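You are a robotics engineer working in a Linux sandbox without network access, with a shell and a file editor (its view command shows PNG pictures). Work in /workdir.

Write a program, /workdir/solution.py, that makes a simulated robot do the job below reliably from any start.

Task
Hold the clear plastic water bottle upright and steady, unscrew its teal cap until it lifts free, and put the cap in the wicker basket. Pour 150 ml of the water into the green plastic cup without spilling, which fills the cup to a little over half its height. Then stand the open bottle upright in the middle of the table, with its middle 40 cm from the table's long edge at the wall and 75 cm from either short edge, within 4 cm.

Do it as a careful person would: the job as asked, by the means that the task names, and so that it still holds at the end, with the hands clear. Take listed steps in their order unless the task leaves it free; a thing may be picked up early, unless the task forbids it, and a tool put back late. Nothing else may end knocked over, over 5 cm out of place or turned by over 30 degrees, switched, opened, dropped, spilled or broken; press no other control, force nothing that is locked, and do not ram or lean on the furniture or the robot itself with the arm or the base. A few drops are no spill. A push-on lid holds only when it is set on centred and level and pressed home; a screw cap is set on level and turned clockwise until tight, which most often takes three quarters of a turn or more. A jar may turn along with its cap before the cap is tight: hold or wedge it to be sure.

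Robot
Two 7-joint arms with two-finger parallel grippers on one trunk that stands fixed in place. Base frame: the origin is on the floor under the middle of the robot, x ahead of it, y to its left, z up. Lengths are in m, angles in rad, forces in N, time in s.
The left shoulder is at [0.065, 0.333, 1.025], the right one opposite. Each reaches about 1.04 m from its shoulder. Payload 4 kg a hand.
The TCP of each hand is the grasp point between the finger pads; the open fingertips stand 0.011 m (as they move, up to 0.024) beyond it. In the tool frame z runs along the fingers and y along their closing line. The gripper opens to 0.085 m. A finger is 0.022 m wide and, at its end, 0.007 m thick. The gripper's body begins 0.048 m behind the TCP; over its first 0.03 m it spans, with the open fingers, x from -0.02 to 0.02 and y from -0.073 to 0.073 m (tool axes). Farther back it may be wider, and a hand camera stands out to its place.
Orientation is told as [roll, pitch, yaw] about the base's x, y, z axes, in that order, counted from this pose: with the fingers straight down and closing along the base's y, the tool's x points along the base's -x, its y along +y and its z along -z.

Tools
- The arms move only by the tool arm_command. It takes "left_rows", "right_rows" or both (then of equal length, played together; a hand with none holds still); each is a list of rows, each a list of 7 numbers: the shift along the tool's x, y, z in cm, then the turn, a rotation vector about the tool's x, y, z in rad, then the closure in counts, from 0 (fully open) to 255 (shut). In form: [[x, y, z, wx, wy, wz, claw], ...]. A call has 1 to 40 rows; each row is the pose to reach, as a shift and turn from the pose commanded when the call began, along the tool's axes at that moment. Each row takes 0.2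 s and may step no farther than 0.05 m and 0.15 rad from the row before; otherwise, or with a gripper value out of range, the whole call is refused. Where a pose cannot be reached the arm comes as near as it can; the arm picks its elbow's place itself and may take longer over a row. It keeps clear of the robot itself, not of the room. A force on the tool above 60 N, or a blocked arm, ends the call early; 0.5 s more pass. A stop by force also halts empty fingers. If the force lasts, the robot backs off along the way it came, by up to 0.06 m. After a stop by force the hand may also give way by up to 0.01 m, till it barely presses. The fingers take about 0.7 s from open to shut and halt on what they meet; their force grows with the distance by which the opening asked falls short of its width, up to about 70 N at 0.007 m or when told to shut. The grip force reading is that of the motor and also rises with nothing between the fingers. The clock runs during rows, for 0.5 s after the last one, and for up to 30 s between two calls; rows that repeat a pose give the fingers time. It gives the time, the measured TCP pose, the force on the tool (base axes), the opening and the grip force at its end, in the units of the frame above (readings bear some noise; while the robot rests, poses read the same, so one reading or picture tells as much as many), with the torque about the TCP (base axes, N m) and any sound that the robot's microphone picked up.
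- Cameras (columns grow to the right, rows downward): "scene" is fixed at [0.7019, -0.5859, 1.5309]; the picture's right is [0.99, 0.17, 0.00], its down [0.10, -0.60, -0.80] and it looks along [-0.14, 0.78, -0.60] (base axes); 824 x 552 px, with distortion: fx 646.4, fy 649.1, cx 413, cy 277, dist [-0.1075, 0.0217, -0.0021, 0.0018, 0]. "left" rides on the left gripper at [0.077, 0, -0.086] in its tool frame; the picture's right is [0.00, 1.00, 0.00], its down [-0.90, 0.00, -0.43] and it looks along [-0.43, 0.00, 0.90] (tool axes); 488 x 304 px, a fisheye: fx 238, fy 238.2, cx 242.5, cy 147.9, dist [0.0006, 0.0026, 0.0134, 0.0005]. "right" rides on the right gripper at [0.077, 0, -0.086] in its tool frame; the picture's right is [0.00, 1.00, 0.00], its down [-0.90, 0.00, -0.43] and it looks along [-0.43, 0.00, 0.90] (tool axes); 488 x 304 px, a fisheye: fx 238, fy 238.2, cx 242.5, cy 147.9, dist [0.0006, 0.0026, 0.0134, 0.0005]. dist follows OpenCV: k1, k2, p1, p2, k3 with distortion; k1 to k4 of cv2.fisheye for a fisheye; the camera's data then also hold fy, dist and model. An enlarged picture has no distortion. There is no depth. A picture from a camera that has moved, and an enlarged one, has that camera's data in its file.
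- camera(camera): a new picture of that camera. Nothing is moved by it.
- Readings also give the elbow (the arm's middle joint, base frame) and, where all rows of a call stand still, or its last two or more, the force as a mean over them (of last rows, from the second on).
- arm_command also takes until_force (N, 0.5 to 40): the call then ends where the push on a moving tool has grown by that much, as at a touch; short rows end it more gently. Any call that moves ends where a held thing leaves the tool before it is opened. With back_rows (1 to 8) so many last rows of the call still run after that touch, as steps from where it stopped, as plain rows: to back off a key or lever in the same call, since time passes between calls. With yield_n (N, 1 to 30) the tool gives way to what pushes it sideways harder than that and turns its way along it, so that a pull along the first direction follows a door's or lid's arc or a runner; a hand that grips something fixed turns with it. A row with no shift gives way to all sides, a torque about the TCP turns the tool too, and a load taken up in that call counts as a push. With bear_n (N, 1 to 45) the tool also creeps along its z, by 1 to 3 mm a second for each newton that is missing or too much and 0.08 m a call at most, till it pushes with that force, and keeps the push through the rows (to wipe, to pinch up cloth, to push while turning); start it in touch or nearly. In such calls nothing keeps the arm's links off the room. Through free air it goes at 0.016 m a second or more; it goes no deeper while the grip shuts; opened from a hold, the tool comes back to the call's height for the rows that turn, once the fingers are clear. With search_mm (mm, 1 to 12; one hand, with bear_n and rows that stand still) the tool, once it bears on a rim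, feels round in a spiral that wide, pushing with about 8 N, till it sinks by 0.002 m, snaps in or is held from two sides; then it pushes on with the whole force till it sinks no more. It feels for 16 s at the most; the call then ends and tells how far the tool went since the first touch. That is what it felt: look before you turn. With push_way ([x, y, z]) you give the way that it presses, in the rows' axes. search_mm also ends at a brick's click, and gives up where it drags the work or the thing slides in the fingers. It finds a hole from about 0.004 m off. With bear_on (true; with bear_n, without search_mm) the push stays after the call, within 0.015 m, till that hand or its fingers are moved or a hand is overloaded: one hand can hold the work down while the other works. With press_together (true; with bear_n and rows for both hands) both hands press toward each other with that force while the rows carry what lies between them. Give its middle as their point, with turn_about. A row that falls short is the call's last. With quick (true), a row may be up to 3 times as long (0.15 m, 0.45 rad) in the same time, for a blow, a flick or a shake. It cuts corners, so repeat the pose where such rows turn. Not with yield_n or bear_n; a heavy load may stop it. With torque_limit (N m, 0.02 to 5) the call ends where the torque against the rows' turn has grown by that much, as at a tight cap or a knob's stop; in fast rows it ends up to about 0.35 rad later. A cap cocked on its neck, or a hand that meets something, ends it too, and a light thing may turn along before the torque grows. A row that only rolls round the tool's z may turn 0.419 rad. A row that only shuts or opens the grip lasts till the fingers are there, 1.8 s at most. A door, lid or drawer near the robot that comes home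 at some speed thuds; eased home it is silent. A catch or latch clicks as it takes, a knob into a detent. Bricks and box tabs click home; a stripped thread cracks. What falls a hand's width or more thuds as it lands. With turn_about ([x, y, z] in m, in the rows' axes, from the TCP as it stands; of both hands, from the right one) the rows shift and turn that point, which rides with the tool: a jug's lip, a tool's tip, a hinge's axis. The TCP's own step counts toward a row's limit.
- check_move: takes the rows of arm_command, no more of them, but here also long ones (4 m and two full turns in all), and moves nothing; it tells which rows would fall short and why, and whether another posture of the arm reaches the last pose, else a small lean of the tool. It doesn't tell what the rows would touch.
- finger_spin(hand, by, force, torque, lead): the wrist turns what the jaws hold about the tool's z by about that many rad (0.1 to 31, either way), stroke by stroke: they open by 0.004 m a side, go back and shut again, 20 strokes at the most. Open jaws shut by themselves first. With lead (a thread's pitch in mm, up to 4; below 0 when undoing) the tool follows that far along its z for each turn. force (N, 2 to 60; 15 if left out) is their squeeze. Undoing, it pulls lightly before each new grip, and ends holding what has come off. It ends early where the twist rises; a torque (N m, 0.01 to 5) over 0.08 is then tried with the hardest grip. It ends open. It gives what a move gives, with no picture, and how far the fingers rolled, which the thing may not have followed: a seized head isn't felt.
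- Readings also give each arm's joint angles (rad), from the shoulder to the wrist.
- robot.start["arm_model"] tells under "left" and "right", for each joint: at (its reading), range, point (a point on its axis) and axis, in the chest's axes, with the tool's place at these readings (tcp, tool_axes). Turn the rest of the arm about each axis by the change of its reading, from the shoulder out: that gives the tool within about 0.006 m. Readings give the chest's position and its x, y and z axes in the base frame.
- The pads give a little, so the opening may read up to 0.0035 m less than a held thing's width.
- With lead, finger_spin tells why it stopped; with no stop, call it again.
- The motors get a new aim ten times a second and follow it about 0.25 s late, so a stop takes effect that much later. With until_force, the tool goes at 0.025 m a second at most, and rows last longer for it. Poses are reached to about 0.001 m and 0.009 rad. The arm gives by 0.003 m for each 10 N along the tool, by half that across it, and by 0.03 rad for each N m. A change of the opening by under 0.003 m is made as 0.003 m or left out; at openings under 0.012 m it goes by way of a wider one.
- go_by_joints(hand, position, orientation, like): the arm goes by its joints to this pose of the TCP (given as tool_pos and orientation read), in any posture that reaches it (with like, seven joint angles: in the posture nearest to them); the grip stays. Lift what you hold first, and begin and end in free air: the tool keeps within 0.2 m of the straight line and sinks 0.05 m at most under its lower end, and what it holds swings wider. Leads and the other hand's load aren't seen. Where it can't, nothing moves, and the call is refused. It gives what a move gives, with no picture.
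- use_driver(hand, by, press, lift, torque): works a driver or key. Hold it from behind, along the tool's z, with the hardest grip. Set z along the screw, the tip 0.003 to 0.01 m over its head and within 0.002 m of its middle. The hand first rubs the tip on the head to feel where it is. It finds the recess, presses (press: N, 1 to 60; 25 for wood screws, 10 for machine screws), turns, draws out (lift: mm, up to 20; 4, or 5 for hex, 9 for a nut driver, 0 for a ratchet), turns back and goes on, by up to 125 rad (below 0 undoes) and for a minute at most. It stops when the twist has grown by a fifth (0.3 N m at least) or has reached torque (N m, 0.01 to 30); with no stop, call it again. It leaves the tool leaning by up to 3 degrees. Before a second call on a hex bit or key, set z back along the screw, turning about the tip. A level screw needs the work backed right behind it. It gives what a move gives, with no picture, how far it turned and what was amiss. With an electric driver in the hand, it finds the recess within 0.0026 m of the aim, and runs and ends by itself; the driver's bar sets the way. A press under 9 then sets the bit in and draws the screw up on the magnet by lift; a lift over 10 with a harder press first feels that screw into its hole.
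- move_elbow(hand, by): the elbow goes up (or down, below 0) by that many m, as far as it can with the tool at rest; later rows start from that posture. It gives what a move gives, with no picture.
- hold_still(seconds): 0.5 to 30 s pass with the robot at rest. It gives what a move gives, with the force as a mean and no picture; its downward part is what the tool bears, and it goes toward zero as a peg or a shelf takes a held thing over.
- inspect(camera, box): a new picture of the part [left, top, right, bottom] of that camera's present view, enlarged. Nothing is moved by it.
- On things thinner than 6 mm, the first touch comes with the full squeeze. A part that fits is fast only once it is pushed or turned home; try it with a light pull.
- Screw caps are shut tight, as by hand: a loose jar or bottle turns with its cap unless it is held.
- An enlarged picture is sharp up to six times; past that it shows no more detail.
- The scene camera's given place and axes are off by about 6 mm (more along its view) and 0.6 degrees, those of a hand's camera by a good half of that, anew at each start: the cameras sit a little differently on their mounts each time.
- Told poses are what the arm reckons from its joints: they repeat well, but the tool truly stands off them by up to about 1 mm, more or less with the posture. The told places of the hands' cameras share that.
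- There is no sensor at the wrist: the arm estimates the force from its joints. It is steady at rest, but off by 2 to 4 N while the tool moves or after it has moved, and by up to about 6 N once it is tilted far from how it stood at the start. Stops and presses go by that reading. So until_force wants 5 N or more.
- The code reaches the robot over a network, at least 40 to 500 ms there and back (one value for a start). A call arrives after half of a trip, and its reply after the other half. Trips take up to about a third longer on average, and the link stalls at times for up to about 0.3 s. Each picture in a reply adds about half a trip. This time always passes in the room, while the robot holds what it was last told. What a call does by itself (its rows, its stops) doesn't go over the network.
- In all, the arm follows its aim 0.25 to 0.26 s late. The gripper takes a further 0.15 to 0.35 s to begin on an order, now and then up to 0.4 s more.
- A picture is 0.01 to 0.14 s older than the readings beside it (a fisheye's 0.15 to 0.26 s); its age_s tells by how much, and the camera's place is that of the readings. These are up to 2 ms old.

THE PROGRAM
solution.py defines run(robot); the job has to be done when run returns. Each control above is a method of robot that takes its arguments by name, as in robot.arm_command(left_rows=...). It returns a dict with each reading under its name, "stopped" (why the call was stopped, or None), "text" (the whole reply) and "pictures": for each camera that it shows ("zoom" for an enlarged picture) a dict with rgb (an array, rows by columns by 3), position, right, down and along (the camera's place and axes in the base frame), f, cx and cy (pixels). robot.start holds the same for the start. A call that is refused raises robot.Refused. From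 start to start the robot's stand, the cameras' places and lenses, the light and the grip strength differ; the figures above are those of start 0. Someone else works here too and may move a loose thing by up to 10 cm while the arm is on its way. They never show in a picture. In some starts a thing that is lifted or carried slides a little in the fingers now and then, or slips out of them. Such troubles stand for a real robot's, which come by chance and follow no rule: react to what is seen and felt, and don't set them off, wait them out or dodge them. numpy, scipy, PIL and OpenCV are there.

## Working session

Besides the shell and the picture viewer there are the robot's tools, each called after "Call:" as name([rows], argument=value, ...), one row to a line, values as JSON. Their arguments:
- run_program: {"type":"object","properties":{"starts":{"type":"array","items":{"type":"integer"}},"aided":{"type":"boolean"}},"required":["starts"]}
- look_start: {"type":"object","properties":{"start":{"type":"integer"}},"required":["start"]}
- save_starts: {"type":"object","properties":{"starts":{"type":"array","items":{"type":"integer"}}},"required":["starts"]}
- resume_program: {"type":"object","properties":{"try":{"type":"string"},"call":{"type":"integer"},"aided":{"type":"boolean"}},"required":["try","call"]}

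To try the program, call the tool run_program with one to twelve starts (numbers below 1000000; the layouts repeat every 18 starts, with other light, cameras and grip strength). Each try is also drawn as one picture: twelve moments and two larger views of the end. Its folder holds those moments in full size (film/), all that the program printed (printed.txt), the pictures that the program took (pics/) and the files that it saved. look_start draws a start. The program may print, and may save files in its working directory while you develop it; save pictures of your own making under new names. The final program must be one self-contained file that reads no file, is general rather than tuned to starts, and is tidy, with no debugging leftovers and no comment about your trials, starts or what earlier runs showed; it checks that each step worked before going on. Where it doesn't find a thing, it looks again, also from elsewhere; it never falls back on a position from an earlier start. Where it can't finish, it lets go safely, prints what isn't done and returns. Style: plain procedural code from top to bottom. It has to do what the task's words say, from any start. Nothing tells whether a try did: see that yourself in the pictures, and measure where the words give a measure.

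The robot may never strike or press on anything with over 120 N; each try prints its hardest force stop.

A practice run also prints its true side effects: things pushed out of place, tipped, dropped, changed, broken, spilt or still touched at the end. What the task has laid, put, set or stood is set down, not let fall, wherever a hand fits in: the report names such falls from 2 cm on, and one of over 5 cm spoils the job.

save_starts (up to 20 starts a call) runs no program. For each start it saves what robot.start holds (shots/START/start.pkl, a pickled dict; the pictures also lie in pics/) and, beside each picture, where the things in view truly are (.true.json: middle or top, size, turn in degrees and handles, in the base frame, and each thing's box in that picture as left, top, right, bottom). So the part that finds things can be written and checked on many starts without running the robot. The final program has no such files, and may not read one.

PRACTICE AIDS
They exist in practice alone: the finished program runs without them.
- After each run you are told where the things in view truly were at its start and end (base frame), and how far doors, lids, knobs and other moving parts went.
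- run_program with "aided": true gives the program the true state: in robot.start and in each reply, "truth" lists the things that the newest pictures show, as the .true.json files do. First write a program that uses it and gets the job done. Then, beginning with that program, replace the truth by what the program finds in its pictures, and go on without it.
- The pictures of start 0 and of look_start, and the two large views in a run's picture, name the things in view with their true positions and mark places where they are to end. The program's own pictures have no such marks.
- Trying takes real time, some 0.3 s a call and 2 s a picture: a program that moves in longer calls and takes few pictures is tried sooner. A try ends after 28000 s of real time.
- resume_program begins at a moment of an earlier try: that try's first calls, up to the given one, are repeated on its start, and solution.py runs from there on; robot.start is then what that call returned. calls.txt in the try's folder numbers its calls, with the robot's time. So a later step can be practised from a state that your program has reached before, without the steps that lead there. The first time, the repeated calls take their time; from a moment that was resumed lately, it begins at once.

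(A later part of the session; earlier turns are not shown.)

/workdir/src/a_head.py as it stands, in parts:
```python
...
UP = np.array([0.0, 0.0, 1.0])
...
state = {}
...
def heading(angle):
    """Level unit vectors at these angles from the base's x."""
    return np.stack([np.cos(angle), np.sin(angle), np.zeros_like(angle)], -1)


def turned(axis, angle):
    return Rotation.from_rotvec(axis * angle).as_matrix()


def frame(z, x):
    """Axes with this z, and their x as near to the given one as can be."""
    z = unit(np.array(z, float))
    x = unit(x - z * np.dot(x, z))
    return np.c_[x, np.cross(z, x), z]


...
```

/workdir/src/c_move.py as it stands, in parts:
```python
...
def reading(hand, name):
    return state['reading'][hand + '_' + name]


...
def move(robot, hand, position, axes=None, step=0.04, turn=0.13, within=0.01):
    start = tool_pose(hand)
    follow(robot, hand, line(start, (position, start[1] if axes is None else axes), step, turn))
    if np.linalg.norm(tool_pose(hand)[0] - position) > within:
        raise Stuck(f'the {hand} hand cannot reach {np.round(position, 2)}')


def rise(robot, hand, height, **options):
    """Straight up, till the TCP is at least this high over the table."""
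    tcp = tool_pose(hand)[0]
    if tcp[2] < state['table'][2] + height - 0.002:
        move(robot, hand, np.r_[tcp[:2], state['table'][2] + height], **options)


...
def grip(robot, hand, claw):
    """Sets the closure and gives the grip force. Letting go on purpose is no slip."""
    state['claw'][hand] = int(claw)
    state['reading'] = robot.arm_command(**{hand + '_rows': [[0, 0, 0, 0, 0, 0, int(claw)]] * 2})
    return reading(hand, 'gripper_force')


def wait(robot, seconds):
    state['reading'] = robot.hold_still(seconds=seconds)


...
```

```bash
cd /workdir; python3 dev/summ.py runs/015_start0 runs/016_start*; cut -c1-250 runs/016_start3/printed.txt | head -150
```

```text
== runs/015_start0
 steps survey take approach carry set_down take sight_cap twist_cap_off stow_cap pour line_up carry stand_upright stand carry set_down
 grips 66:64.0/4.8 76:62.0/17.9 66:64.0/4.3 76:62.0/18.2
 pour 87:11 88:28 88:32 89:42 90:56 90:71 91:86 92:100 92:118 92:129 85:142 86:152 0:151
  cap 0.6166,0.1392,1.0279 0.31 | cap 0.6149,0.1406,1.0309 0.36 | rim 0.6688,-0.0826,0.8902 0.95 | ring 0.114,-0.,0.0024 0.16 | ring 0.1149,0.,0.0017 0.22 | rim 0.6693,-0.0829,0.8892 1.00
== runs/016_start1
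 steps survey take approach carry set_down take sight_cap twist_cap_off stow_cap pour line_up carry stand_upright stand carry set_down
 grips 66:64.0/3.8 76:62.2/15.4 79:61.4/17.5 80:61.1/19.7 66:63.6/4.5 76:62.2/13.3 80:61.1/20.7
 pour 87:10 88:16 88:30 89:41 90:59 90:76 91:87 92:104 92:118 92:130 85:141 86:153 0:152
  cap 0.5921,0.0874,1.0282 0.39 | cap 0.5888,0.0892,1.032 0.37 | rim 0.6195,-0.1312,0.8914 0.84 | ring 0.109,-0.,0.0044 0.18 | ring 0.1136,-0.,0.0028 0.29 | rim 0.6203,-0.1318,0.8898 0.99
== runs/016_start2
 steps survey take approach carry set_down take sight_cap twist_cap_off stow_cap pour line_up carry stand_upright stand carry set_down
 grips 66:62.9/11.4 72:62.3/14.9 75:62.0/15.3 78:61.7/21.5 66:63.9/5.0 76:61.7/19.5
 pour 88:19 89:27 89:35 90:50 90:62 90:77 91:86 92:100 92:114 92:125 92:132 93:136 93:146 86:152 0:152
  cap 0.5941,0.0914,1.0274 0.35 | cap 0.5847,0.0911,1.0379 0.27 | rim 0.672,-0.1276,0.8911 0.88 | ring 0.1213,-0.,0.0027 0.17 | ring 0.1186,0.,0.003 0.27 | rim 0.6722,-0.128,0.8898 0.99
== runs/016_start3
 steps survey take approach carry set_down take sight_cap twist_cap_off stow_cap pour line_up carry stand_upright stand carry set_down
 grips 66:62.8/10.3 72:62.4/12.5 77:61.2/19.6 66:64.0/4.0 76:61.6/15.6 79:60.8/19.9
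 pour 88:17 88:29 90:44 90:60 91:77 91:95 92:108 92:124 86:136 86:150 0:149
  cap 0.6107,0.1337,1.0277 0.32 | cap 0.6062,0.1333,1.0323 0.34 | rim 0.67,-0.0793,0.8893 0.89 | ring 0.118,-0.,0.0017 0.12 | ring 0.116,-0.,0.002 0.25 | rim 0.6706,-0.0799,0.888 0.99
== runs/016_start4
 steps survey take approach carry set_down take sight_cap twist_cap_off stow_cap pour line_up carry stand_upright stand carry set_down
 grips 66:64.0/5.0 76:61.9/17.2 78:61.2/16.0 80:60.9/18.7 66:63.7/2.2 76:61.6/11.9 81:60.5/16.7 83:59.5/15.7
 pour 88:25 88:26 89:37 90:49 91:67 91:82 91:91 92:101 92:118 85:128 86:147 0:146
  cap 0.598,0.0961,1.0289 0.32 | cap 0.5942,0.0967,1.034 0.33 | rim 0.6212,-0.1304,0.8938 0.82 | ring 0.0955,0.,0.0077 0.12 | ring 0.1104,0.,0.0021 0.20 | rim 0.622,-0.1306,0.8922 0.88
== runs/016_start5
 steps survey take approach carry set_down take sight_cap twist_cap_off stow_cap pour line_up carry stand_upright stand carry set_down
 grips 66:64.1/5.1 76:62.3/15.5 79:61.2/19.5 66:63.5/4.6 76:61.5/14.6 79:61.2/18.5
 pour 87:16 88:23 89:29 89:40 90:50 90:66 91:75 91:87 92:102 92:114 92:127 85:135 86:149 2:148
  cap 0.6009,0.1069,1.0271 0.38 | cap 0.5967,0.1056,1.0319 0.36 | rim 0.6697,-0.1302,0.8891 0.85 | ring 0.1137,-0.,-0.0033 0.15 | ring 0.1113,-0.,-0.0029 0.31 | rim 0.6698,-0.13,0.8887 0.97
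== runs/016_start6
 steps survey take approach carry set_down take sight_cap twist_cap_off stow_cap pour line_up carry stand_upright stand carry set_down
 grips 66:64.0/5.1 76:62.1/16.2 78:62.1/18.4 66:64.0/4.1 76:62.1/17.0 78:61.6/18.1
 pour 87:10 88:19 88:29 89:42 89:49 90:52 91:65 91:83 92:97 92:111 92:121 92:130 92:141 85:148 0:142
  cap 0.6167,0.1489,1.0277 0.35 | cap 0.6157,0.1472,1.0309 0.36 | rim 0.6657,-0.0813,0.8887 0.82 | ring 0.1192,-0.,0.0023 0.13 | ring 0.1182,0.,0.0016 0.28 | rim 0.6672,-0.0809,0.8884 1.00
>> survey
  #1 mount_error -> [ 0.002   0.0006 -0.0036] cpu=0.16
  #2 mount_error -> [0.0024 0.0008 0.0062] cpu=0.11
  #3 11.2 go_ l n=0 p=[0.4201, 0.2002, 1.3263] c=0 w=0.0852 g=0.0 F=[-0.3, 3.1, 1.8] Mz=-0.09 q=[0.4, -0.3, -0.3, 1.6, 0.5, 1.1, -0.7] B=[0.67, 0.12, 0.906] tilt=0 yaw=-90.0 inR=[-304.  205.  228.] cap=[0.67, 0.12, 1.018]  
  #4 find_table -> [0.846  0.1626 0.7952] cpu=0.02
  #4 find_cap -> [0.6675 0.1246 0.7952] cpu=0.14
  #4 find_bottle -> [0.6675 0.1246 0.7952] cpu=0.35
  #4 find_cup -> [ 0.6685 -0.0724  0.7952] cpu=0.17
  #4 find_basket -> [0.646  0.4026 0.7952 0.    ] cpu=0.21
  #5 21.6 go_ r n=0 p=[0.4899, -0.0004, 1.1655] c=0 w=0.0852 g=0.1 F=[0.2, 1.1, -1.2] Mz=-0.18 q=[0.9, 0.3, -0.2, 2.3, -1.0, -1.3, 0.5] B=[0.67, 0.12, 0.906] tilt=0 yaw=-90.0 inR=[-259.  -82.  201.] cap=[0.67, 0.12, 1.018]  
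>> take_bottle
  #6 22.8 arm r n=2 p=[0.4899, -0.0003, 1.1654] c=0 w=0.0852 g=0.0 F=[0.16, 1.1, -1.19] Mz=-0.17 q=[0.9, 0.3, -0.2, 2.3, -1.0, -1.3, 0.5] B=[0.67, 0.12, 0.906] tilt=0 yaw=-90.0 inR=[-259.  -82.  201.] cap=[0.67, 0.12, 1.018]  
>> approach_bottle
  #7 24.5 arm r n=5 p=[0.5527, 0.0939, 1.1149] c=0 w=0.0852 g=0.0 F=[-0.2, -0.3, -0.7] Mz=-0.04 q=[0.9, 0.6, -0.2, 2.0, -0.9, -1.3, 0.5] B=[0.67, 0.12, 0.906] tilt=0 yaw=-90.0 inR=[-209.    4.  120.] cap=[0.67, 0.12, 1.018]  
  #8 26.5 arm r n=6 p=[0.5507, 0.0931, 0.9648] c=0 w=0.0852 g=0.1 F=[-1.3, -0.2, -0.1] Mz=0.06 q=[0.9, 1.0, -0.2, 2.0, -0.8, -1.6, 0.2] B=[0.67, 0.12, 0.906] tilt=0 yaw=-90.0 inR=[-59.   5. 122.] cap=[0.67, 0.12, 1.018]  
  #9 find_bottle -> [0.6675 0.1196 0.7952] cpu=0.02
  #9 fit_label -> (array([0.6672, 0.1199, 0.7933]), np.float32(0.05731457)) cpu=0.04
  #9 find_cup -> None cpu=0.02
  #10 28.5 arm r n=4 p=[0.5992, 0.1019, 0.8931] c=0 w=0.0852 g=0.2 F=[-1.2, 0.8, -0.5] Mz=-0.19 q=[0.9, 1.1, -0.1, 1.9, -0.7, -1.5, 0.2] B=[0.67, 0.12, 0.906] tilt=0 yaw=-90.0 inR=[13.  1. 73.] cap=[0.67, 0.12, 1.018]  
  #11 find_bottle -> [0.6672 0.1199 0.7933] cpu=0.02
  #11 fit_label -> (array([0.669 , 0.12  , 0.7912]), np.float32(0.10149154)) cpu=0.06
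  #11 find_cup -> None cpu=0.02
  #12 30.1 arm r n=2 p=[0.6119, 0.1038, 0.8921] c=0 w=0.0852 g=0.0 F=[-1.0, 0.5, -0.9] Mz=-0.04 q=[0.9, 1.1, -0.1, 1.8, -0.7, -1.5, 0.2] B=[0.67, 0.12, 0.906] tilt=0 yaw=-90.0 inR=[14. -1. 60.] cap=[0.67, 0.12, 1.018]  
  #13 32.1 arm r n=6 p=[0.6686, 0.1205, 0.8905] c=0 w=0.0852 g=0.1 F=[-1.2, -0.2, -0.1] Mz=-0.06 q=[0.8, 1.2, -0.1, 1.7, -0.6, -1.3, 0.2] B=[0.67, 0.12, 0.906] tilt=0 yaw=-90.0 inR=[15.  1.  1.] cap=[0.67, 0.12, 1.018]  
  #14 fit_label -> (array([0.6695, 0.12  , 0.7919]), np.float32(0.07069311)) cpu=0.05
  #15 33.4 arm r n=1 p=[0.6695, 0.1201, 0.8923] c=0 w=0.0852 g=0.0 F=[-1.4, -0.2, -0.1] Mz=-0.02 q=[0.8, 1.2, -0.1, 1.7, -0.6, -1.3, 0.2] B=[0.67, 0.12, 0.906] tilt=0 yaw=-90.0 inR=[14.  0.  0.] cap=[0.67, 0.12, 1.018]  
  #16 35.1 arm r n=2 p=[0.6694, 0.1201, 0.8925] c=66 w=0.0628 g=10.3 F=[-1.44, -0.25, 0.08] Mz=-0.03 q=[0.8, 1.2, -0.1, 1.7, -0.6, -1.3, 0.2] B=[0.67, 0.12, 0.906] tilt=0 yaw=-90.0 inR=[13.  0.  1.] cap=[0.67, 0.12, 1.018]  
  #17 36.7 arm r n=2 p=[0.6692, 0.12, 0.892] c=35 w=0.0736 g=0.1 F=[-1.4, -0.12, 0.03] Mz=-0.02 q=[0.8, 1.2, -0.1, 1.7, -0.6, -1.3, 0.2] B=[0.67, 0.12, 0.906] tilt=0 yaw=-90.0 inR=[14.  0.  1.] cap=[0.67, 0.12, 1.018]  
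  #18 38.5 arm r n=2 p=[0.669, 0.1201, 0.8922] c=72 w=0.0624 g=12.5 F=[-1.36, -0.24, -0.05] Mz=-0.02 q=[0.8, 1.2, -0.1, 1.7, -0.6, -1.3, 0.2] B=[0.67, 0.12, 0.906] tilt=0 yaw=-90.0 inR=[14.  0.  1.] cap=[0.67, 0.12, 1.018]  
  #19 40.0 arm r n=2 p=[0.6691, 0.1201, 0.8922] c=35 w=0.0732 g=0.0 F=[-1.23, -0.3, -0.08] Mz=-0.02 q=[0.8, 1.2, -0.1, 1.7, -0.6, -1.3, 0.2] B=[0.67, 0.12, 0.906] tilt=0 yaw=-90.0 inR=[14.  0.  1.] cap=[0.67, 0.12, 1.018]  
  #20 42.2 arm r n=2 p=[0.669, 0.1203, 0.8922] c=77 w=0.0612 g=19.6 F=[-1.33, -0.29, -0.05] Mz=-0.04 q=[0.8, 1.2, -0.1, 1.7, -0.6, -1.4, 0.2] B=[0.671, 0.12, 0.907] tilt=0 yaw=-90.0 inR=[15.  1.  2.] cap=[0.671, 0.12, 1.019]  
>> carry_bottle
  #21 43.5 arm r n=2 p=[0.6697, 0.1202, 0.91] c=77 w=0.0612 g=19.7 F=[-0.2, 0.3, -4.1] Mz=-0.19 q=[0.8, 1.1, -0.1, 1.7, -0.6, -1.3, 0.3] B=[0.672, 0.12, 0.925] tilt=0 yaw=-90.0 inR=[15.  1.  2.] cap=[0.672, 0.121, 1.037]  
  #22 45.1 arm r n=4 p=[0.6054, 0.133, 0.9124] c=77 w=0.0612 g=19.3 F=[0.1, 0.1, -3.8] Mz=-0.1 q=[0.9, 1.1, -0.1, 1.8, -0.7, -1.4, 0.2] B=[0.607, 0.133, 0.927] tilt=0 yaw=-90.0 inR=[15.  0.  2.] cap=[0.607, 0.133, 1.039]  
>> set_bottle_down
  #23 47.7 arm r n=14 p=[0.6058, 0.1327, 0.8922] c=77 w=0.0612 g=19.8 F=[0.1, 0.0, -0.8] Mz=-0.01 q=[0.9, 1.2, -0.1, 1.8, -0.7, -1.5, 0.2] B=[0.608, 0.133, 0.907] tilt=0 yaw=-90.0 inR=[15.  0.  2.] cap=[0.608, 0.133, 1.019]  stopped in row 10 (right 
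>> take_bottle
  #24 49.3 arm r n=2 p=[0.6058, 0.1327, 0.8923] c=0 w=0.0852 g=0.0 F=[0.11, 0.18, -0.34] Mz=-0.03 q=[0.9, 1.2, -0.1, 1.8, -0.7, -1.5, 0.2] B=[0.608, 0.133, 0.906] tilt=0 yaw=-90.0 inR=[14.  0.  2.] cap=[0.608, 0.133, 1.018]  
  #25 fit_label -> (array([0.6079, 0.133 , 0.7911]), np.float32(0.06426711)) cpu=0.04
  #26 50.6 arm r n=1 p=[0.6077, 0.1327, 0.8907] c=0 w=0.0852 g=0.1 F=[0.0, 0.2, -0.5] Mz=-0.02 q=[0.9, 1.2, -0.1, 1.8, -0.7, -1.5, 0.2] B=[0.608, 0.133, 0.906] tilt=0 yaw=-90.0 inR=[15. -0.  0.] cap=[0.608, 0.133, 1.018]  
  #27 52.1 arm r n=2 p=[0.6076, 0.1328, 0.8908] c=66 w=0.064 g=4.0 F=[-0.66, 0.22, -0.2] Mz=-0.07 q=[0.9, 1.2, -0.1, 1.8, -0.7, -1.5, 0.2] B=[0.608, 0.133, 0.907] tilt=0 yaw=-90.0 inR=[16. -0.  0.] cap=[0.608, 0.133, 1.019]  
  #28 53.5 arm r n=2 p=[0.6078, 0.1327, 0.8908] c=35 w=0.0736 g=0.1 F=[-0.56, 0.34, -0.42] Mz=-0.11 q=[0.9, 1.2, -0.1, 1.8, -0.7, -1.5, 0.2] B=[0.608, 0.133, 0.906] tilt=0 yaw=-90.0 inR=[15. -0.  0.] cap=[0.608, 0.133, 1.018]  
  #29 55.8 arm r n=2 p=[0.6076, 0.1328, 0.891] c=76 w=0.0616 g=15.6 F=[-0.55, 0.36, -0.3] Mz=-0.15 q=[0.9, 1.2, -0.1, 1.8, -0.7, -1.5, 0.2] B=[0.608, 0.133, 0.906] tilt=0 yaw=-90.0 inR=[15. -0.  0.] cap=[0.608, 0.133, 1.018]  
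  #30 57.3 arm r n=2 p=[0.6076, 0.1328, 0.891] c=35 w=0.0736 g=0.0 F=[-0.51, 0.43, -0.43] Mz=-0.13 q=[0.9, 1.2, -0.1, 1.8, -0.7, -1.5, 0.2] B=[0.608, 0.133, 0.906] tilt=0 yaw=-90.0 inR=[15. -0.  0.] cap=[0.608, 0.133, 1.018]  
  #31 59.3 arm r n=2 p=[0.6073, 0.1328, 0.8911] c=79 w=0.0608 g=19.9 F=[-0.59, 0.26, -0.13] Mz=-0.08 q=[0.9, 1.2, -0.1, 1.8, -0.7, -1.5, 0.2] B=[0.609, 0.133, 0.906] tilt=0 yaw=-90.0 inR=[15.  0.  2.] cap=[0.609, 0.133, 1.018]  
>> sight_cap
  #32 62.3 go_ l n=0 p=[0.45, 0.25, 1.2117] c=0 w=0.0852 g=0.0 F=[1.2, 1.7, 0.4] Mz=0.03 q=[0.5, 0.2, 0.4, 1.1, -0.1, 1.8, -0.1] B=[0.609, 0.133, 0.907] tilt=0 yaw=-90.0 inR=[16.  0.  2.] cap=[0.609, 0.133, 1.019]  
  #33 65.0 arm l n=9 p=[0.6068, 0.1322, 1.0862] c=0 w=0.0852 g=0.0 F=[-1.0, 1.5, 1.6] Mz=0.03 q=[0.5, 0.7, 0.3, 0.7, -0.2, 1.7, -0.2] B=[0.609, 0.133, 0.907] tilt=0 yaw=-90.0 inR=[16.  0.  2.] cap=[0.609, 0.133, 1.019]  
  #35 fit_cap -> (array([0.6107, 0.1337, 1.0277]), np.float32(0.3183671)) cpu=0.02
  #36 68.0 arm l n=5 p=[0.6066, 0.1323, 1.086] c=0 w=0.0852 g=0.0 F=[1.0, -0.2, 0.3] Mz=0.02 q=[0.2, 0.7, -0.5, 0.7, 0.3, 1.7, 1.1] B=[0.609, 0.133, 0.906] tilt=0 yaw=-90.0 inR=[15.  0.  2.] cap=[0.609, 0.133, 1.018]  
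  #37 70.2 arm l n=5 p=[0.6068, 0.1326, 1.0859] c=0 w=0.0852 g=0.1 F=[-0.6, 0.8, -0.7] Mz=-0.08 q=[0.1, 0.8, -0.8, 0.7, 0.5, 1.8, 2.6] B=[0.609, 0.133, 0.907] tilt=0 yaw=-90.0 inR=[16.  0.  2.] cap=[0.609, 0.133, 1.019]  
  #39 fit_cap -> (array([0.6062, 0.1333, 1.0323]), np.float32(0.34307748)) cpu=0.02
>> twist_cap_off
  #40 72.7 arm l n=2 p=[0.6065, 0.1322, 1.0864] c=100 w=0.0524 g=0.1 F=[-0.56, 0.8, -0.66] Mz=-0.12 q=[0.1, 0.8, -0.8, 0.7, 0.5, 1.8, 2.6] B=[0.609, 0.133, 0.906] tilt=0 yaw=-90.0 inR=[15.  0.  2.] cap=[0.609, 0.133, 1.018]  
  #41 74.3 arm l n=4 p=[0.6092, 0.1339, 1.0599] c=100 w=0.0524 g=0.1 F=[-0.6, 0.8, 0.3] Mz=0.08 q=[0.1, 0.8, -0.8, 0.8, 0.5, 1.7, 2.5] B=[0.609, 0.133, 0.907] tilt=0 yaw=-90.0 inR=[16.  0.  2.] cap=[0.609, 0.133, 1.019]  
  #42 76.2 arm l n=6 p=[0.6087, 0.1334, 1.0403] c=100 w=0.0524 g=0.0 F=[-1.2, 1.9, 0.1] Mz=-0.02 q=[0.1, 0.8, -0.8, 0.9, 0.5, 1.6, 2.5] B=[0.609, 0.133, 0.906] tilt=0 yaw=-90.0 inR=[15.  0.  2.] cap=[0.609, 0.133, 1.018]  
  #43 77.9 arm l n=2 p=[0.6087, 0.1332, 1.0405] c=255 w=0.0324 g=59.3 F=[-1.0, 1.88, 0.13] Mz=0.0 q=[0.1, 0.8, -0.8, 0.9, 0.5, 1.6, 2.5] B=[0.609, 0.133, 0.906] tilt=0 yaw=-90.0 inR=[15.  0.  2.] cap=[0.609, 0.133, 1.018]  
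  #44 79.1 arm l n=2 p=[0.6086, 0.1332, 1.0404] c=255 w=0.0324 g=59.5 F=[-1.3, 2.2, 4.4] Mz=-0.01 q=[0.1, 0.8, -0.8, 0.9, 0.5, 1.6, 2.5] B=[0.609, 0.133, 0.906] tilt=0 yaw=-90.0 inR=[15.  0.  2.] cap=[0.609, 0.133, 1.018]  
  #45 82.6 arm l n=14 p=[0.6087, 0.1329, 1.0408] c=255 w=0.0324 g=59.0 F=[0.6, 0.9, 4.7] Mz=-0.14 q=[0.1, 0.8, -0.6, 0.9, 0.4, 1.6, 2.0] B=[0.609, 0.133, 0.906] tilt=0 yaw=-90.0 inR=[15.  0.  1.] cap=[0.609, 0.133, 1.019]  
  #46 83.6 arm l n=1 p=[0.6084, 0.1331, 1.0408] c=255 w=0.0324 g=60.0 F=[1.8, 0.1, 1.4] Mz=-0.14 q=[0.1, 0.8, -0.6, 0.9, 0.4, 1.6, 2.0] B=[0.609, 0.133, 0.907] tilt=0 yaw=-90.0 inR=[16.  0.  2.] cap=[0.609, 0.133, 1.019]  
  #47 86.9 arm l n=13 p=[0.6086, 0.1334, 1.0423] c=255 w=0.0324 g=58.8 F=[1.7, 1.4, 3.6] Mz=-0.17 q=[0.3, 0.7, -0.1, 0.9, 0.1, 1.6, -0.4] B=[0.609, 0.133, 0.907] tilt=0 yaw=-90.0 inR=[16.  0.  2.] cap=[0.608, 0.133, 1.021]  
  #48 90.3 arm l n=13 p=[0.6089, 0.1334, 1.0433] c=255 w=0.0324 g=59.0 F=[-0.3, 1.8, -0.6] Mz=-0.17 q=[0.5, 0.7, 0.4, 0.9, -0.2, 1.6, -2.8] B=[0.609, 0.133, 0.906] tilt=0 yaw=-90.0 inR=[15.  0.  1.] cap=[0.609, 0.133, 1.022]  
  #49 92.5 arm l n=7 p=[0.6084, 0.1337, 1.0573] c=255 w=0.0324 g=16.0 F=[-0.5, 1.9, -0.8] Mz=-0.23 q=[0.5, 0.7, 0.4, 0.8, -0.2, 1.6, -2.8] B=[0.609, 0.133, 0.907] tilt=0 yaw=-90.0 inR=[16. -0.  1.] cap=[0.608, 0.133, 1.036]  
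  #50 93.9 arm l n=3 p=[0.6077, 0.1333, 1.0875] c=255 w=0.0324 g=58.7 F=[-0.9, 1.2, -1.6] Mz=-0.17 q=[0.5, 0.7, 0.4, 0.7, -0.3, 1.7, -2.8] B=[0.609, 0.133, 0.907] tilt=0 yaw=-90.0 inR=[16. -0.  1.] cap=[0.608, 0.133, 1.066]  
  #51 95.7 arm l n=5 p=[0.608, 0.1331, 1.0874] c=255 w=0.0324 g=59.5 F=[-0.2, 0.8, 0.8] Mz=-0.13 q=[0.2, 0.7, -0.4, 0.7, 0.3, 1.8, -1.8] B=[0.609, 0.133, 0.906] tilt=0 yaw=-90.0 inR=[15. -0.  1.] cap=[0.608, 0.133, 1.066]  
  #52 97.7 arm l n=5 p=[0.6081, 0.1336, 1.0869] c=255 w=0.0324 g=59.0 F=[-0.1, 2.7, -0.5] Mz=0.0 q=[0.1, 0.8, -0.7, 0.7, 0.5, 1.8, -0.6] B=[0.609, 0.133, 0.906] tilt=0 yaw=-90.0 inR=[15. -0.  1.] cap=[0.608, 0.133, 1.065]  
>> stow_cap
  #53 100.7 arm l n=11 p=[0.607, 0.4034, 1.0856] c=255 w=0.0324 g=59.1 F=[0.5, 0.8, -0.3] Mz=0.0 q=[-0.4, 0.7, -0.7, 0.9, 0.4, 1.7, -0.1] B=[0.609, 0.133, 0.907] tilt=0 yaw=-90.0 inR=[16. -0.  1.] cap=[0.607, 0.403, 1.064]  
  #54 find_basket -> [0.656  0.4026 0.7912 0.    ] cpu=0.18
  #55 103.0 arm l n=5 p=[0.6163, 0.4014, 0.9611] c=255 w=0.0324 g=59.2 F=[-0.2, 1.8, -0.5] Mz=0.14 q=[-0.5, 0.8, -0.7, 1.2, 0.5, 1.4, -0.2] B=[0.609, 0.133, 0.907] tilt=0 yaw=-90.0 inR=[16.  0.  1.] cap=[0.616, 0.401, 0.939]  
  #56 find_basket -> [0.656  0.4026 0.7912 0.    ] cpu=0.19
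  #57 106.0 arm l n=9 p=[0.616, 0.401, 0.8506] c=255 w=0.0324 g=58.3 F=[-1.4, 1.8, 0.1] Mz=-0.02 q=[-0.5, 0.9, -0.7, 1.3, 0.6, 1.1, -0.3] B=[0.609, 0.133, 0.907] tilt=0 yaw=-90.0 inR=[16. -0.  1.] cap=[0.616, 0.401, 0.829]  
  #58 109.0 arm l n=17 p=[0.6152, 0.4012, 0.8274] c=255 w=0.0324 g=58.1 F=[0.8, 1.6, -0.4] Mz=0.05 q=[-0.5, 0.9, -0.6, 1.4, 0.6, 1.1, -0.3] B=[0.609, 0.133, 0.906] tilt=0 yaw=-90.0 inR=[15. -0.  1.] cap=[0.615, 0.401, 0.806]  stopped in row 11 (left 
  #59 110.6 arm l n=2 p=[0.6153, 0.4013, 0.8274] c=110 w=0.048 g=0.0 F=[0.86, 1.66, -0.51] Mz=0.04 q=[-0.5, 0.9, -0.6, 1.4, 0.6, 1.1, -0.3] B=[0.609, 0.133, 0.906] tilt=0 yaw=-90.0 inR=[15. -0.  1.] cap=[0.615, 0.401, 0.806]  
  #60 113.3 arm l n=6 p=[0.6158, 0.4013, 0.9699] c=110 w=0.048 g=0.0 F=[-1.2, 2.8, 0.4] Mz=-0.15 q=[-0.5, 0.8, -0.7, 1.2, 0.5, 1.4, -0.2] B=[0.609, 0.133, 0.906] tilt=0 yaw=-90.0 inR=[15. -0.  1.] cap=[0.615, 0.401, 0.806]  
  #61 115.8 arm l n=2 p=[0.616, 0.4014, 0.971] c=0 w=0.0852 g=0.1 F=[-1.19, 2.78, 0.35] Mz=-0.26 q=[-0.5, 0.8, -0.7, 1.2, 0.5, 1.4, -0.2] B=[0.609, 0.133, 0.906] tilt=0 yaw=-90.0 inR=[15. -0.  1.] cap=[0.615, 0.401, 0.806]  
  #62 find_cap -> [0.616  0.4026 0.7912] cpu=0.01
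>> pour
>> line_up_with_cup
  #63 117.9 arm l n=5 p=[0.6161, 0.4015, 1.0914] c=0 w=0.0852 g=0.1 F=[1.2, 0.0, -0.3] Mz=-0.23 q=[-0.4, 0.7, -0.7, 0.8, 0.4, 1.7, -0.1] B=[0.609, 0.133, 0.906] tilt=0 yaw=-90.0 inR=[15. -0.  1.] cap=[0.615, 0.401, 0.806]  
  #64 120.4 arm l n=9 p=[0.4513, 0.3295, 1.2119] c=0 w=0.0852 g=0.0 F=[-1.6, 1.7, -0.3] Mz=-0.11 q=[-0.5, 0.3, -0.8, 1.1, 0.2, 1.9, -0.2] B=[0.609, 0.133, 0.906] tilt=0 yaw=-90.0 inR=[15.  0.  1.] cap=[0.615, 0.401, 0.806]  
>> carry_bottle
  #65 123.3 arm r n=11 p=[0.6081, 0.1323, 1.0365] c=79 w=0.0608 g=20.1 F=[-0.5, -0.3, -4.2] Mz=-0.07 q=[0.9, 0.8, -0.1, 1.8, -0.8, -1.3, 0.4] B=[0.61, 0.133, 1.052] tilt=0 yaw=-90.0 inR=[16. -0.  2.] cap=[0.615, 0.401, 0.806]  
  #66 128.3 arm r n=21 p=[0.7005, -0.1929, 1.0399] c=79 w=0.0608 g=19.6 F=[-0.8, 0.6, -3.7] Mz=-0.14 q=[0.2, 0.7, 0.1, 2.2, 0.1, -1.3, -0.1] B=[0.702, -0.193, 1.055] tilt=0 yaw=-90.0 inR=[15.  1.  1.] cap=[0.615, 0.401, 0.806]  
  #67 131.6 arm l n=13 p=[0.552, 0.0679, 1.1187] c=0 w=0.0852 g=0.0 F=[1.0, 0.9, 2.0] Mz=0.28 q=[0.2, 0.3, -0.6, 1.5, 0.5, 0.9, -1.9] B=[0.702, -0.192, 1.055] tilt=0 yaw=-90.0 inR=[15.  0.  2.] cap=[0.615, 0.401, 0.806]  
  #68 133.3 arm l n=4 p=[0.592, -0.0016, 1.0598] c=0 w=0.0852 g=0.1 F=[1.4, 1.4, 1.5] Mz=0.21 q=[0.4, 0.5, -0.5, 1.4, 0.7, 0.9, -2.0] B=[0.702, -0.193, 1.055] tilt=0 yaw=-90.0 inR=[15.  1.  1.] cap=[0.615, 0.401, 0.806]  
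  #69 find_cup -> [ 0.6685 -0.0774  0.7952] cpu=0.02
  #70 fit_rim -> (array([ 0.67  , -0.0793,  0.8893]), np.float64(0.8916666666666667)) cpu=0.01
  #71 136.2 arm r n=6 p=[0.7027, -0.2005, 0.9604] c=79 w=0.0608 g=20.3 F=[-0.6, 1.7, -3.1] Mz=-0.31 q=[0.2, 0.9, 0.1, 2.2, 0.1, -1.6, -0.1] B=[0.704, -0.2, 0.976] tilt=0 yaw=-90.0 inR=[16. -0.  1.] cap=[0.615, 0.401, 0.806]  
  #72 141.7 arm r n=24 p=[0.7024, -0.199, 0.9612] c=79 w=0.0608 g=19.9 F=[-0.6, -1.3, -3.7] Mz=0.1 q=[0.5, 1.0, 0.5, 2.2, 0.0, -1.6, 0.7] B=[0.7, -0.186, 0.969] tilt=62 yaw=-104.0 inR=[15.  1.  1.] cap=[0.615, 0.401, 0.806]  
  #73 fit_ring -> (array([ 0.118 , -0.    ,  0.0017]), np.float32(0.118108004)) cpu=0.02
  #74 144.5 arm r n=8 p=[0.7003, -0.202, 0.9055] c=79 w=0.0612 g=21.0 F=[-0.3, -0.1, -3.9] Mz=-0.05 q=[0.5, 1.2, 0.5, 2.2, -0.0, -1.7, 0.8] B=[0.698, -0.188, 0.911] tilt=70 yaw=-112.0 inR=[15.  0.  1.] cap=[0.615, 0.401, 0.806]  
  #75 fit_ring -> (array([ 0.116, -0.   ,  0.002]), np.float32(0.24814643)) cpu=0.03
  #75 fit_rim -> (array([ 0.6706, -0.0799,  0.888 ]), np.float64(0.9916666666666667)) cpu=0.02
  #76 146.6 arm r n=5 p=[0.7012, -0.2013, 0.8976] c=79 w=0.0612 g=20.5 F=[0.1, 0.4, -3.7] Mz=0.0 q=[0.5, 1.2, 0.5, 2.1, -0.1, -1.7, 0.8] B=[0.699, -0.187, 0.902] tilt=75 yaw=-121.0 inR=[15.  1.  2.] cap=[0.615, 0.401, 0.806]  
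  #77 water_in_cup -> 0.0 cpu=0.01
  #78 148.0 arm r n=1 p=[0.7005, -0.202, 0.8966] c=79 w=0.0612 g=20.1 F=[0.0, 0.3, -3.9] Mz=0.03 q=[0.5, 1.2, 0.5, 2.1, -0.0, -1.7, 0.8] B=[0.698, -0.187, 0.9] tilt=76 yaw=-121.0 inR=[16. -0.  1.] cap=[0.615, 0.401, 0.806]  
  #79 water_in_cup -> 0.0 cpu=0.01
  #80 149.3 arm r n=1 p=[0.7018, -0.2028, 0.897] c=79 w=0.0612 g=20.7 F=[-0.6, -0.1, -3.7] Mz=-0.04 q=[0.5, 1.2, 0.5, 2.1, -0.0, -1.7, 0.9] B=[0.699, -0.188, 0.9] tilt=77 yaw=-124.0 inR=[15. -0.  1.] cap=[0.615, 0.401, 0.806]  
  #81 water_in_cup -> 0.0 cpu=0.01
  #82 150.6 arm r n=1 p=[0.7005, -0.2019, 0.8988] c=79 w=0.0612 g=20.8 F=[0.7, -0.1, -4.3] Mz=-0.09 q=[0.5, 1.2, 0.5, 2.1, -0.1, -1.7, 0.9] B=[0.698, -0.187, 0.902] tilt=78 yaw=-127.0 inR=[15.  0.  1.] cap=[0.615, 0.401, 0.806]  
  #83 water_in_cup -> 0.0 cpu=0.02
  #84 151.9 arm r n=1 p=[0.7016, -0.2031, 0.8996] c=79 w=0.0612 g=20.6 F=[1.1, 0.0, -3.4] Mz=-0.13 q=[0.5, 1.2, 0.5, 2.1, -0.0, -1.7, 0.9] B=[0.699, -0.188, 0.903] tilt=79 yaw=-128.0 inR=[16.  0.  1.] cap=[0.615, 0.401, 0.806]  
  #85 water_in_cup -> 0.0 cpu=0.01
  #86 153.3 arm r n=1 p=[0.7003, -0.2031, 0.9013] c=79 w=0.0612 g=20.6 F=[-0.1, 0.1, -4.6] Mz=-0.17 q=[0.5, 1.2, 0.5, 2.2, -0.1, -1.7, 0.9] B=[0.698, -0.188, 0.904] tilt=80 yaw=-131.0 inR=[15. -0.  2.] cap=[0.615, 0.401, 0.806]  
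  #87 water_in_cup -> 0.0 cpu=0.01
  #88 154.6 arm r n=1 p=[0.7011, -0.2041, 0.9041] c=79 w=0.0612 g=20.9 F=[-0.8, -0.4, -3.1] Mz=-0.14 q=[0.5, 1.2, 0.5, 2.2, -0.0, -1.7, 0.9] B=[0.699, -0.189, 0.907] tilt=81 yaw=-134.0 inR=[15.  1.  2.] cap=[0.615, 0.401, 0.806]  
  #89 water_in_cup -> 0.0 cpu=0.02
  #90 155.9 arm r n=1 p=[0.7011, -0.2032, 0.9043] c=79 w=0.0612 g=20.7 F=[0.0, 0.0, -3.9] Mz=-0.06 q=[0.6, 1.2, 0.6, 2.2, -0.1, -1.7, 0.9] B=[0.699, -0.188, 0.906] tilt=82 yaw=-137.0 inR=[15. -0.  2.] cap=[0.615, 0.401, 0.806]  
  #91 water_in_cup -> 0.0 cpu=0.01
  #92 157.3 arm r n=1 p=[0.7021, -0.2036, 0.9054] c=79 w=0.0612 g=20.7 F=[-0.8, 0.5, -4.6] Mz=-0.19 q=[0.5, 1.2, 0.6, 2.2, -0.0, -1.7, 0.9] B=[0.699, -0.189, 0.908] tilt=83 yaw=-138.0 inR=[15.  1.  1.] cap=[0.615, 0.401, 0.806]  
  #93 water_in_cup -> 0.0 cpu=0.01
  #94 158.6 arm r n=1 p=[0.7005, -0.2038, 0.9079] c=79 w=0.0612 g=20.5 F=[0.2, 0.3, -4.4] Mz=-0.11 q=[0.6, 1.2, 0.6, 2.2, -0.1, -1.7, 0.9] B=[0.698, -0.189, 0.91] tilt=84 yaw=-143.0 inR=[15.  1.  1.] cap=[0.615, 0.401, 0.806]  
  #95 water_in_cup -> 0.0 cpu=0.01
  #96 159.9 arm r n=1 p=[0.701, -0.203, 0.9088] c=79 w=0.0612 g=20.5 F=[0.0, -0.3, -3.9] Mz=-0.08 q=[0.6, 1.2, 0.6, 2.2, -0.1, -1.7, 1.0] B=[0.699, -0.188, 0.91] tilt=85 yaw=-147.0 inR=[15. -0.  2.] cap=[0.615, 0.401, 0.806]  
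  #97 water_in_cup -> 0.0 cpu=0.01
  #98 161.3 arm r n=1 p=[0.7011, -0.2031, 0.9109] c=79 w=0.0612 g=20.9 F=[-0.1, 0.1, -4.5] Mz=-0.2 q=[0.6, 1.2, 0.6, 2.2, -0.1, -1.7, 1.0] B=[0.699, -0.188, 0.912] tilt=86 yaw=-150.0 inR=[15.  0.  2.] cap=[0.615, 0.401, 0.806]  
  #99 water_in_cup -> 0.0 cpu=0.02
  #100 162.6 arm r n=1 p=[0.7017, -0.2047, 0.912] c=79 w=0.0612 g=20.7 F=[-0.8, -0.2, -3.6] Mz=-0.08 q=[0.6, 1.2, 0.6, 2.2, -0.1, -1.7, 1.0] B=[0.699, -0.189, 0.913] tilt=87 yaw=-154.0 inR=[16.  0.  1.] cap=[0.615, 0.401, 0.806]  
  #101 water_in_cup -> 0.0 cpu=0.01
  #102 163.9 arm r n=1 p=[0.7012, -0.2029, 0.9135] c=79 w=0.0612 g=20.7 F=[-0.7, 0.1, -3.1] Mz=-0.07 q=[0.6, 1.2, 0.6, 2.2, -0.1, -1.7, 1.0] B=[0.699, -0.188, 0.914] tilt=88 yaw=-156.0 inR=[15. -0.  2.] cap=[0.615, 0.401, 0.806]  
  #103 water_in_cup -> 16.990664297921928 cpu=0.02
  #104 165.2 arm r n=1 p=[0.7003, -0.2028, 0.9155] c=79 w=0.0612 g=20.6 F=[-1.5, 0.1, -3.3] Mz=-0.03 q=[0.6, 1.2, 0.6, 2.2, -0.0, -1.7, 1.0] B=[0.698, -0.188, 0.916] tilt=88 yaw=-159.0 inR=[15.  0.  2.] cap=[0.615, 0.401, 0.806]  
  #105 water_in_cup -> 28.938587359509654 cpu=0.02
  #106 166.6 arm r n=1 p=[0.7013, -0.203, 0.9157] c=79 w=0.0612 g=19.9 F=[-0.8, 0.0, -3.0] Mz=0.03 q=[0.6, 1.2, 0.6, 2.2, -0.1, -1.7, 1.0] B=[0.699, -0.188, 0.916] tilt=90 yaw=-163.0 inR=[15.  0.  2.] cap=[0.615, 0.401, 0.806]  
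  #107 water_in_cup -> 43.78386475284696 cpu=0.01
  #108 167.9 arm r n=1 p=[0.7011, -0.2032, 0.917] c=79 w=0.0612 g=20.4 F=[-0.4, 0.6, -3.9] Mz=-0.26 q=[0.6, 1.2, 0.6, 2.2, -0.0, -1.7, 1.0] B=[0.699, -0.188, 0.917] tilt=90 yaw=-164.0 inR=[15. -0.  2.] cap=[0.615, 0.401, 0.806]  
  #109 water_in_cup -> 60.240580039574695 cpu=0.02
  #110 169.2 arm r n=1 p=[0.7014, -0.2031, 0.9183] c=79 w=0.0612 g=20.3 F=[-1.0, 0.7, -3.9] Mz=-0.35 q=[0.6, 1.2, 0.6, 2.2, -0.1, -1.7, 1.0] B=[0.699, -0.188, 0.918] tilt=91 yaw=-168.0 inR=[15. -0.  2.] cap=[0.615, 0.401, 0.806]  
  #111 water_in_cup -> 76.80684418082083 cpu=0.01
  #112 170.8 arm r n=1 p=[0.7004, -0.2027, 0.9197] c=79 w=0.0612 g=20.1 F=[-0.7, 0.9, -3.4] Mz=-0.18 q=[0.6, 1.2, 0.6, 2.2, -0.1, -1.7, 1.0] B=[0.698, -0.187, 0.919] tilt=91 yaw=-169.0 inR=[16. -0.  2.] cap=[0.615, 0.401, 0.806]  
  #113 water_in_cup -> 95.12966178668195 cpu=0.01
  #114 172.1 arm r n=1 p=[0.7009, -0.2014, 0.9212] c=79 w=0.0608 g=19.8 F=[-0.6, 1.1, -2.7] Mz=-0.31 q=[0.6, 1.2, 0.6, 2.2, -0.1, -1.6, 1.0] B=[0.698, -0.186, 0.921] tilt=92 yaw=-171.0 inR=[16.  0.  1.] cap=[0.615, 0.401, 0.806]  
  #115 water_in_cup -> 107.7456549627782 cpu=0.02
  #116 173.4 arm r n=1 p=[0.7012, -0.2032, 0.9225] c=79 w=0.0608 g=20.4 F=[-0.9, 0.7, -2.2] Mz=-0.28 q=[0.6, 1.2, 0.6, 2.2, -0.0, -1.6, 1.0] B=[0.699, -0.188, 0.922] tilt=92 yaw=-173.0 inR=[15.  0.  2.] cap=[0.615, 0.401, 0.806]  
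  #117 water_in_cup -> 124.27362620121154 cpu=0.01
  #118 175.2 arm r n=3 p=[0.7011, -0.2034, 0.91] c=79 w=0.0612 g=19.7 F=[-1.3, -0.3, -1.9] Mz=0.03 q=[0.6, 1.2, 0.6, 2.2, -0.0, -1.7, 1.0] B=[0.699, -0.188, 0.911] tilt=86 yaw=-149.0 inR=[15. -0.  2.] cap=[0.615, 0.401, 0.806]  
  #119 178.9 hol r n=0 p=[0.701, -0.2034, 0.9096] c=79 w=0.0612 g=19.8 F=[-1.05, -0.04, -1.91] Mz=0.03 q=[0.6, 1.2, 0.6, 2.2, -0.0, -1.7, 1.0] B=[0.699, -0.188, 0.911] tilt=86 yaw=-149.0 inR=[15.  0.  2.] cap=[0.615, 0.401, 0.806]  
  #120 water_in_cup -> 135.7936245886113 cpu=0.01
  #121 181.9 arm r n=9 p=[0.7009, -0.2023, 0.9238] c=79 w=0.0612 g=19.7 F=[-1.02, 0.03, -3.01] Mz=-0.09 q=[0.6, 1.2, 0.6, 2.2, -0.1, -1.6, 1.0] B=[0.699, -0.187, 0.923] tilt=93 yaw=-175.0 inR=[15. -0.  2.] cap=[0.615, 0.401, 0.806]  
  #122 183.2 arm r n=3 p=[0.7017, -0.2036, 0.91] c=79 w=0.0612 g=20.4 F=[-1.0, -0.1, -1.1] Mz=-0.02 q=[0.6, 1.2, 0.6, 2.2, -0.0, -1.7, 1.0] B=[0.699, -0.189, 0.911] tilt=86 yaw=-149.0 inR=[15. -0.  1.] cap=[0.615, 0.401, 0.806]  
  #123 186.9 hol r n=0 p=[0.7017, -0.2035, 0.9101] c=79 w=0.0612 g=20.1 F=[-1.09, -0.09, -1.17] Mz=-0.04 q=[0.6, 1.2, 0.6, 2.2, -0.0, -1.7, 1.0] B=[0.699, -0.188, 0.911] tilt=86 yaw=-149.0 inR=[16. -0.  1.] cap=[0.615, 0.401, 0.806]  
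  #124 water_in_cup -> 150.07276128107637 cpu=0.01
  #125 189.7 arm r n=8 p=[0.6996, -0.1993, 0.907] c=79 w=0.0608 g=20.0 F=[-0.1, 0.1, -2.5] Mz=-0.02 q=[0.5, 1.2, 0.5, 2.2, -0.0, -1.7, 0.8] B=[0.697, -0.185, 0.912] tilt=70 yaw=-113.0 inR=[15. -0.  1.] cap=[0.615, 0.401, 0.806]  
  #126 192.4 hol r n=0 p=[0.6997, -0.199, 0.9062] c=79 w=0.0608 g=20.0 F=[-0.17, 0.06, -2.67] Mz=-0.03 q=[0.5, 1.2, 0.5, 2.2, -0.0, -1.7, 0.8] B=[0.697, -0.185, 0.912] tilt=70 yaw=-113.0 inR=[15.  1.  1.] cap=[0.615, 0.401, 0.806]  
>> stand_upright
  #127 194.6 arm r n=7 p=[0.7029, -0.2007, 0.961] c=79 w=0.0608 g=19.9 F=[-0.8, 0.9, -1.9] Mz=-0.36 q=[0.5, 1.0, 0.5, 2.2, 0.1, -1.6, 0.7] B=[0.701, -0.187, 0.968] tilt=62 yaw=-104.0 inR=[15. -0.  2.] cap=[0.615, 0.401, 0.806]  
  #128 200.1 arm r n=24 p=[0.7019, -0.1997, 0.9613] c=79 w=0.0608 g=20.2 F=[-0.2, -0.7, -1.7] Mz=0.1 q=[0.2, 0.9, 0.1, 2.2, 0.1, -1.6, -0.1] B=[0.704, -0.2, 0.977] tilt=0 yaw=-90.0 inR=[16.  1.  2.] cap=[0.615, 0.401, 0.806]  
  #129 water_in_cup -> 149.44426694328143 cpu=0.01
  #130 201.7 arm l n=2 p=[0.5915, -0.0018, 1.0905] c=0 w=0.0852 g=0.0 F=[-1.1, 1.3, 0.9] Mz=-0.01 q=[0.4, 0.5, -0.5, 1.3, 0.6, 1.0, -2.0] B=[0.704, -0.2, 0.977] tilt=0 yaw=-90.0 inR=[16.  1.  2.] cap=[0.615, 0.401, 0.806]  
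```

```bash
cd /workdir; cat dev/x1.py | tail -40; tail -4 runs/016_start3/calls.txt; ls runs/016_start3 | head -20 | tr '\n' ' '; grep -n "water_in_cup" runs/016_start3/printed.txt | tail -2
```

```text
import pickle
def run(robot):
    D = pickle.load(open('/workdir/runs/015_start0/d_071_fit_rim.pkl', 'rb'))
    state.update(D['state']); state['reading'] = robot.hold_still(seconds=0.5)
    rim = D['out'][0]; along = tool_pose('right')[1][:, 2] * [1, 1, 0]; along = unit(along)
    pic = look(robot, 'left')
    def gauge():
        close = zoom(robot, 'left', pic, rim - 0.005 * UP, 0.055)
        return water_in_cup(close, fit_rim(close, rim)[0])
    def weigh(n=110):
        F = []
        for i in range(n):
            tip(robot, along, rim, [76 + (1 if i % 2 else -1), 76, 76, 76, 76])
            F.append(state['reading']['right_mean force'][2] if 'right_mean force' in state['reading'] else reading('right', 'ft_force')[2])
        print('weigh', np.mean(F), np.std(F) / np.sqrt(n), np.mean(F[:n // 2]), np.mean(F[n // 2:]))
    tip(robot, along, rim, np.linspace(70, 76, 5))
    weigh()
    tip(robot, along, rim, np.linspace(76, 84, 5)); wait(robot, 2)
    print('start', state['reading']['time_s'], gauge())
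    tip(robot, along, rim, [91.2])
    print(state['reading']['time_s'], reading('right', 'ft_force')[2])
    for i in range(22):
        wait(robot, 0.5 if i < 12 else 2)
        print(state['reading']['time_s'], reading('right', 'mean force')[2], end=' | ')
    print('gauge', gauge())
    tip(robot, along, rim, np.linspace(88, 76, 6)); wait(robot, 3)
    print('gauge', gauge())
    weigh()
136 221.0 s arm_command
137 223.7 s arm_command
138 223.9 s camera
139 226.4 s arm_command
calls.txt d_001_mount_error.pkl d_002_mount_error.pkl d_004_find_basket.pkl d_004_find_bottle.pkl d_004_find_cap.pkl d_004_find_cup.pkl d_004_find_table.pkl d_009_find_bottle.pkl d_009_find_cup.pkl d_009_fit_label.pkl d_011_find_bottle.pkl d_011_find_cup.pkl d_011_fit_label.pkl d_014_fit_label.pkl d_025_fit_label.pkl d_035_fit_cap.pkl d_039_fit_cap.pkl d_054_find_basket.pkl d_056_find_basket.pkl 143:  #124 water_in_cup -> 150.07276128107637 cpu=0.01
149:  #129 water_in_cup -> 149.44426694328143 cpu=0.01
```

```bash
cd /workdir; cat src/a_head.py src/b_see.py src/c_move.py src/d_steps.py > solution.py; cat >> solution.py <<'E'

def run(robot):
    state.update(claw={'left': 0, 'right': 0}, mount={}, table=np.array([0.85, 0.15, 0.79]))
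    state['reading'] = robot.hold_still(seconds=0.5)
    cup = np.array([0.67, -0.08, 0.79]); along = heading(0.25); axes = frame(along, UP)
    rise(robot, 'right', 0.33)
    move(robot, 'right', cup - 0.11 * along + 0.3 * UP, axes)
    move(robot, 'right', cup - 0.11 * along + 0.075 * UP, axes)
    move(robot, 'right', cup + 0.075 * UP, axes, step=0.015)
    print(grip(robot, 'right', 72), reading('right', 'gripper_width'))
    move(robot, 'right', cup + 0.14 * UP, axes, step=0.015)
    move(robot, 'right', cup + 0.14 * UP, turned(-along, np.radians(125)) @ axes, turn=0.05)
    wait(robot, 8)
    move(robot, 'right', cup + 0.14 * UP, axes, turn=0.1)
E
```

```text
(no output)
```

Call:
resume_program(try="016_start3", call=139, aided=true)

```text
start 3: the program ran to its end; ended at 273 s after 11 calls; force stops 0; side effects: spilled 149 ml or g; beaker was pushed out of place; beaker is still touched; something was spilt; picture: runs/018_start3/film.png
truly, at the start (base frame, m): water bottle middle [0.67, 0.12, 0.906], turned -90.0 degrees; plastic cup middle [0.67, -0.08, 0.84], turned -90.0 degrees; wooden table top [0.85, 0.15, 0.79], turned -90.0 degrees; bottle cap middle [0.67, 0.12, 1.018], turned -90.0 degrees
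truly, at the end (base frame, m): water bottle middle [0.852, 0.163, 0.906], turned -90.0 degrees; plastic cup middle [0.671, -0.08, 0.905], turned -90.0 degrees; wooden table top [0.85, 0.15, 0.79], turned -90.0 degrees; wet wipe middle [0.701, -0.395, 0.826], its own corners [[0.641, -0.368, 0.816], [0.762, -0.383, 0.816], [0.766, -0.347, 0.827], [0.654, -0.357, 0.831]], 47% lying open; wet wipes pack middle [0.697, -0.408, 0.812], turned -7.0 degrees; wipes lid middle [0.689, -0.471, 0.845], turned to 163.2 degrees (shut 0.0, open 172.0); wicker basket middle [0.65, 0.4, 0.845], turned 0.0 degrees; bottle cap middle [1.106, -0.059, 0.975], turned -102.0 degrees; bottle cap middle [0.615, 0.401, 0.806], turned 95.0 degrees; lotion bottle middle [1.106, -0.059, 0.884], turned -102.0 degrees
truly, parts that move: wipes lid turns from 0 (shut) to 172 (open) degrees: 163.2 at the start, 163.2 to 163.2 on the way, 163.2 at the end
59.6 0.0696
```

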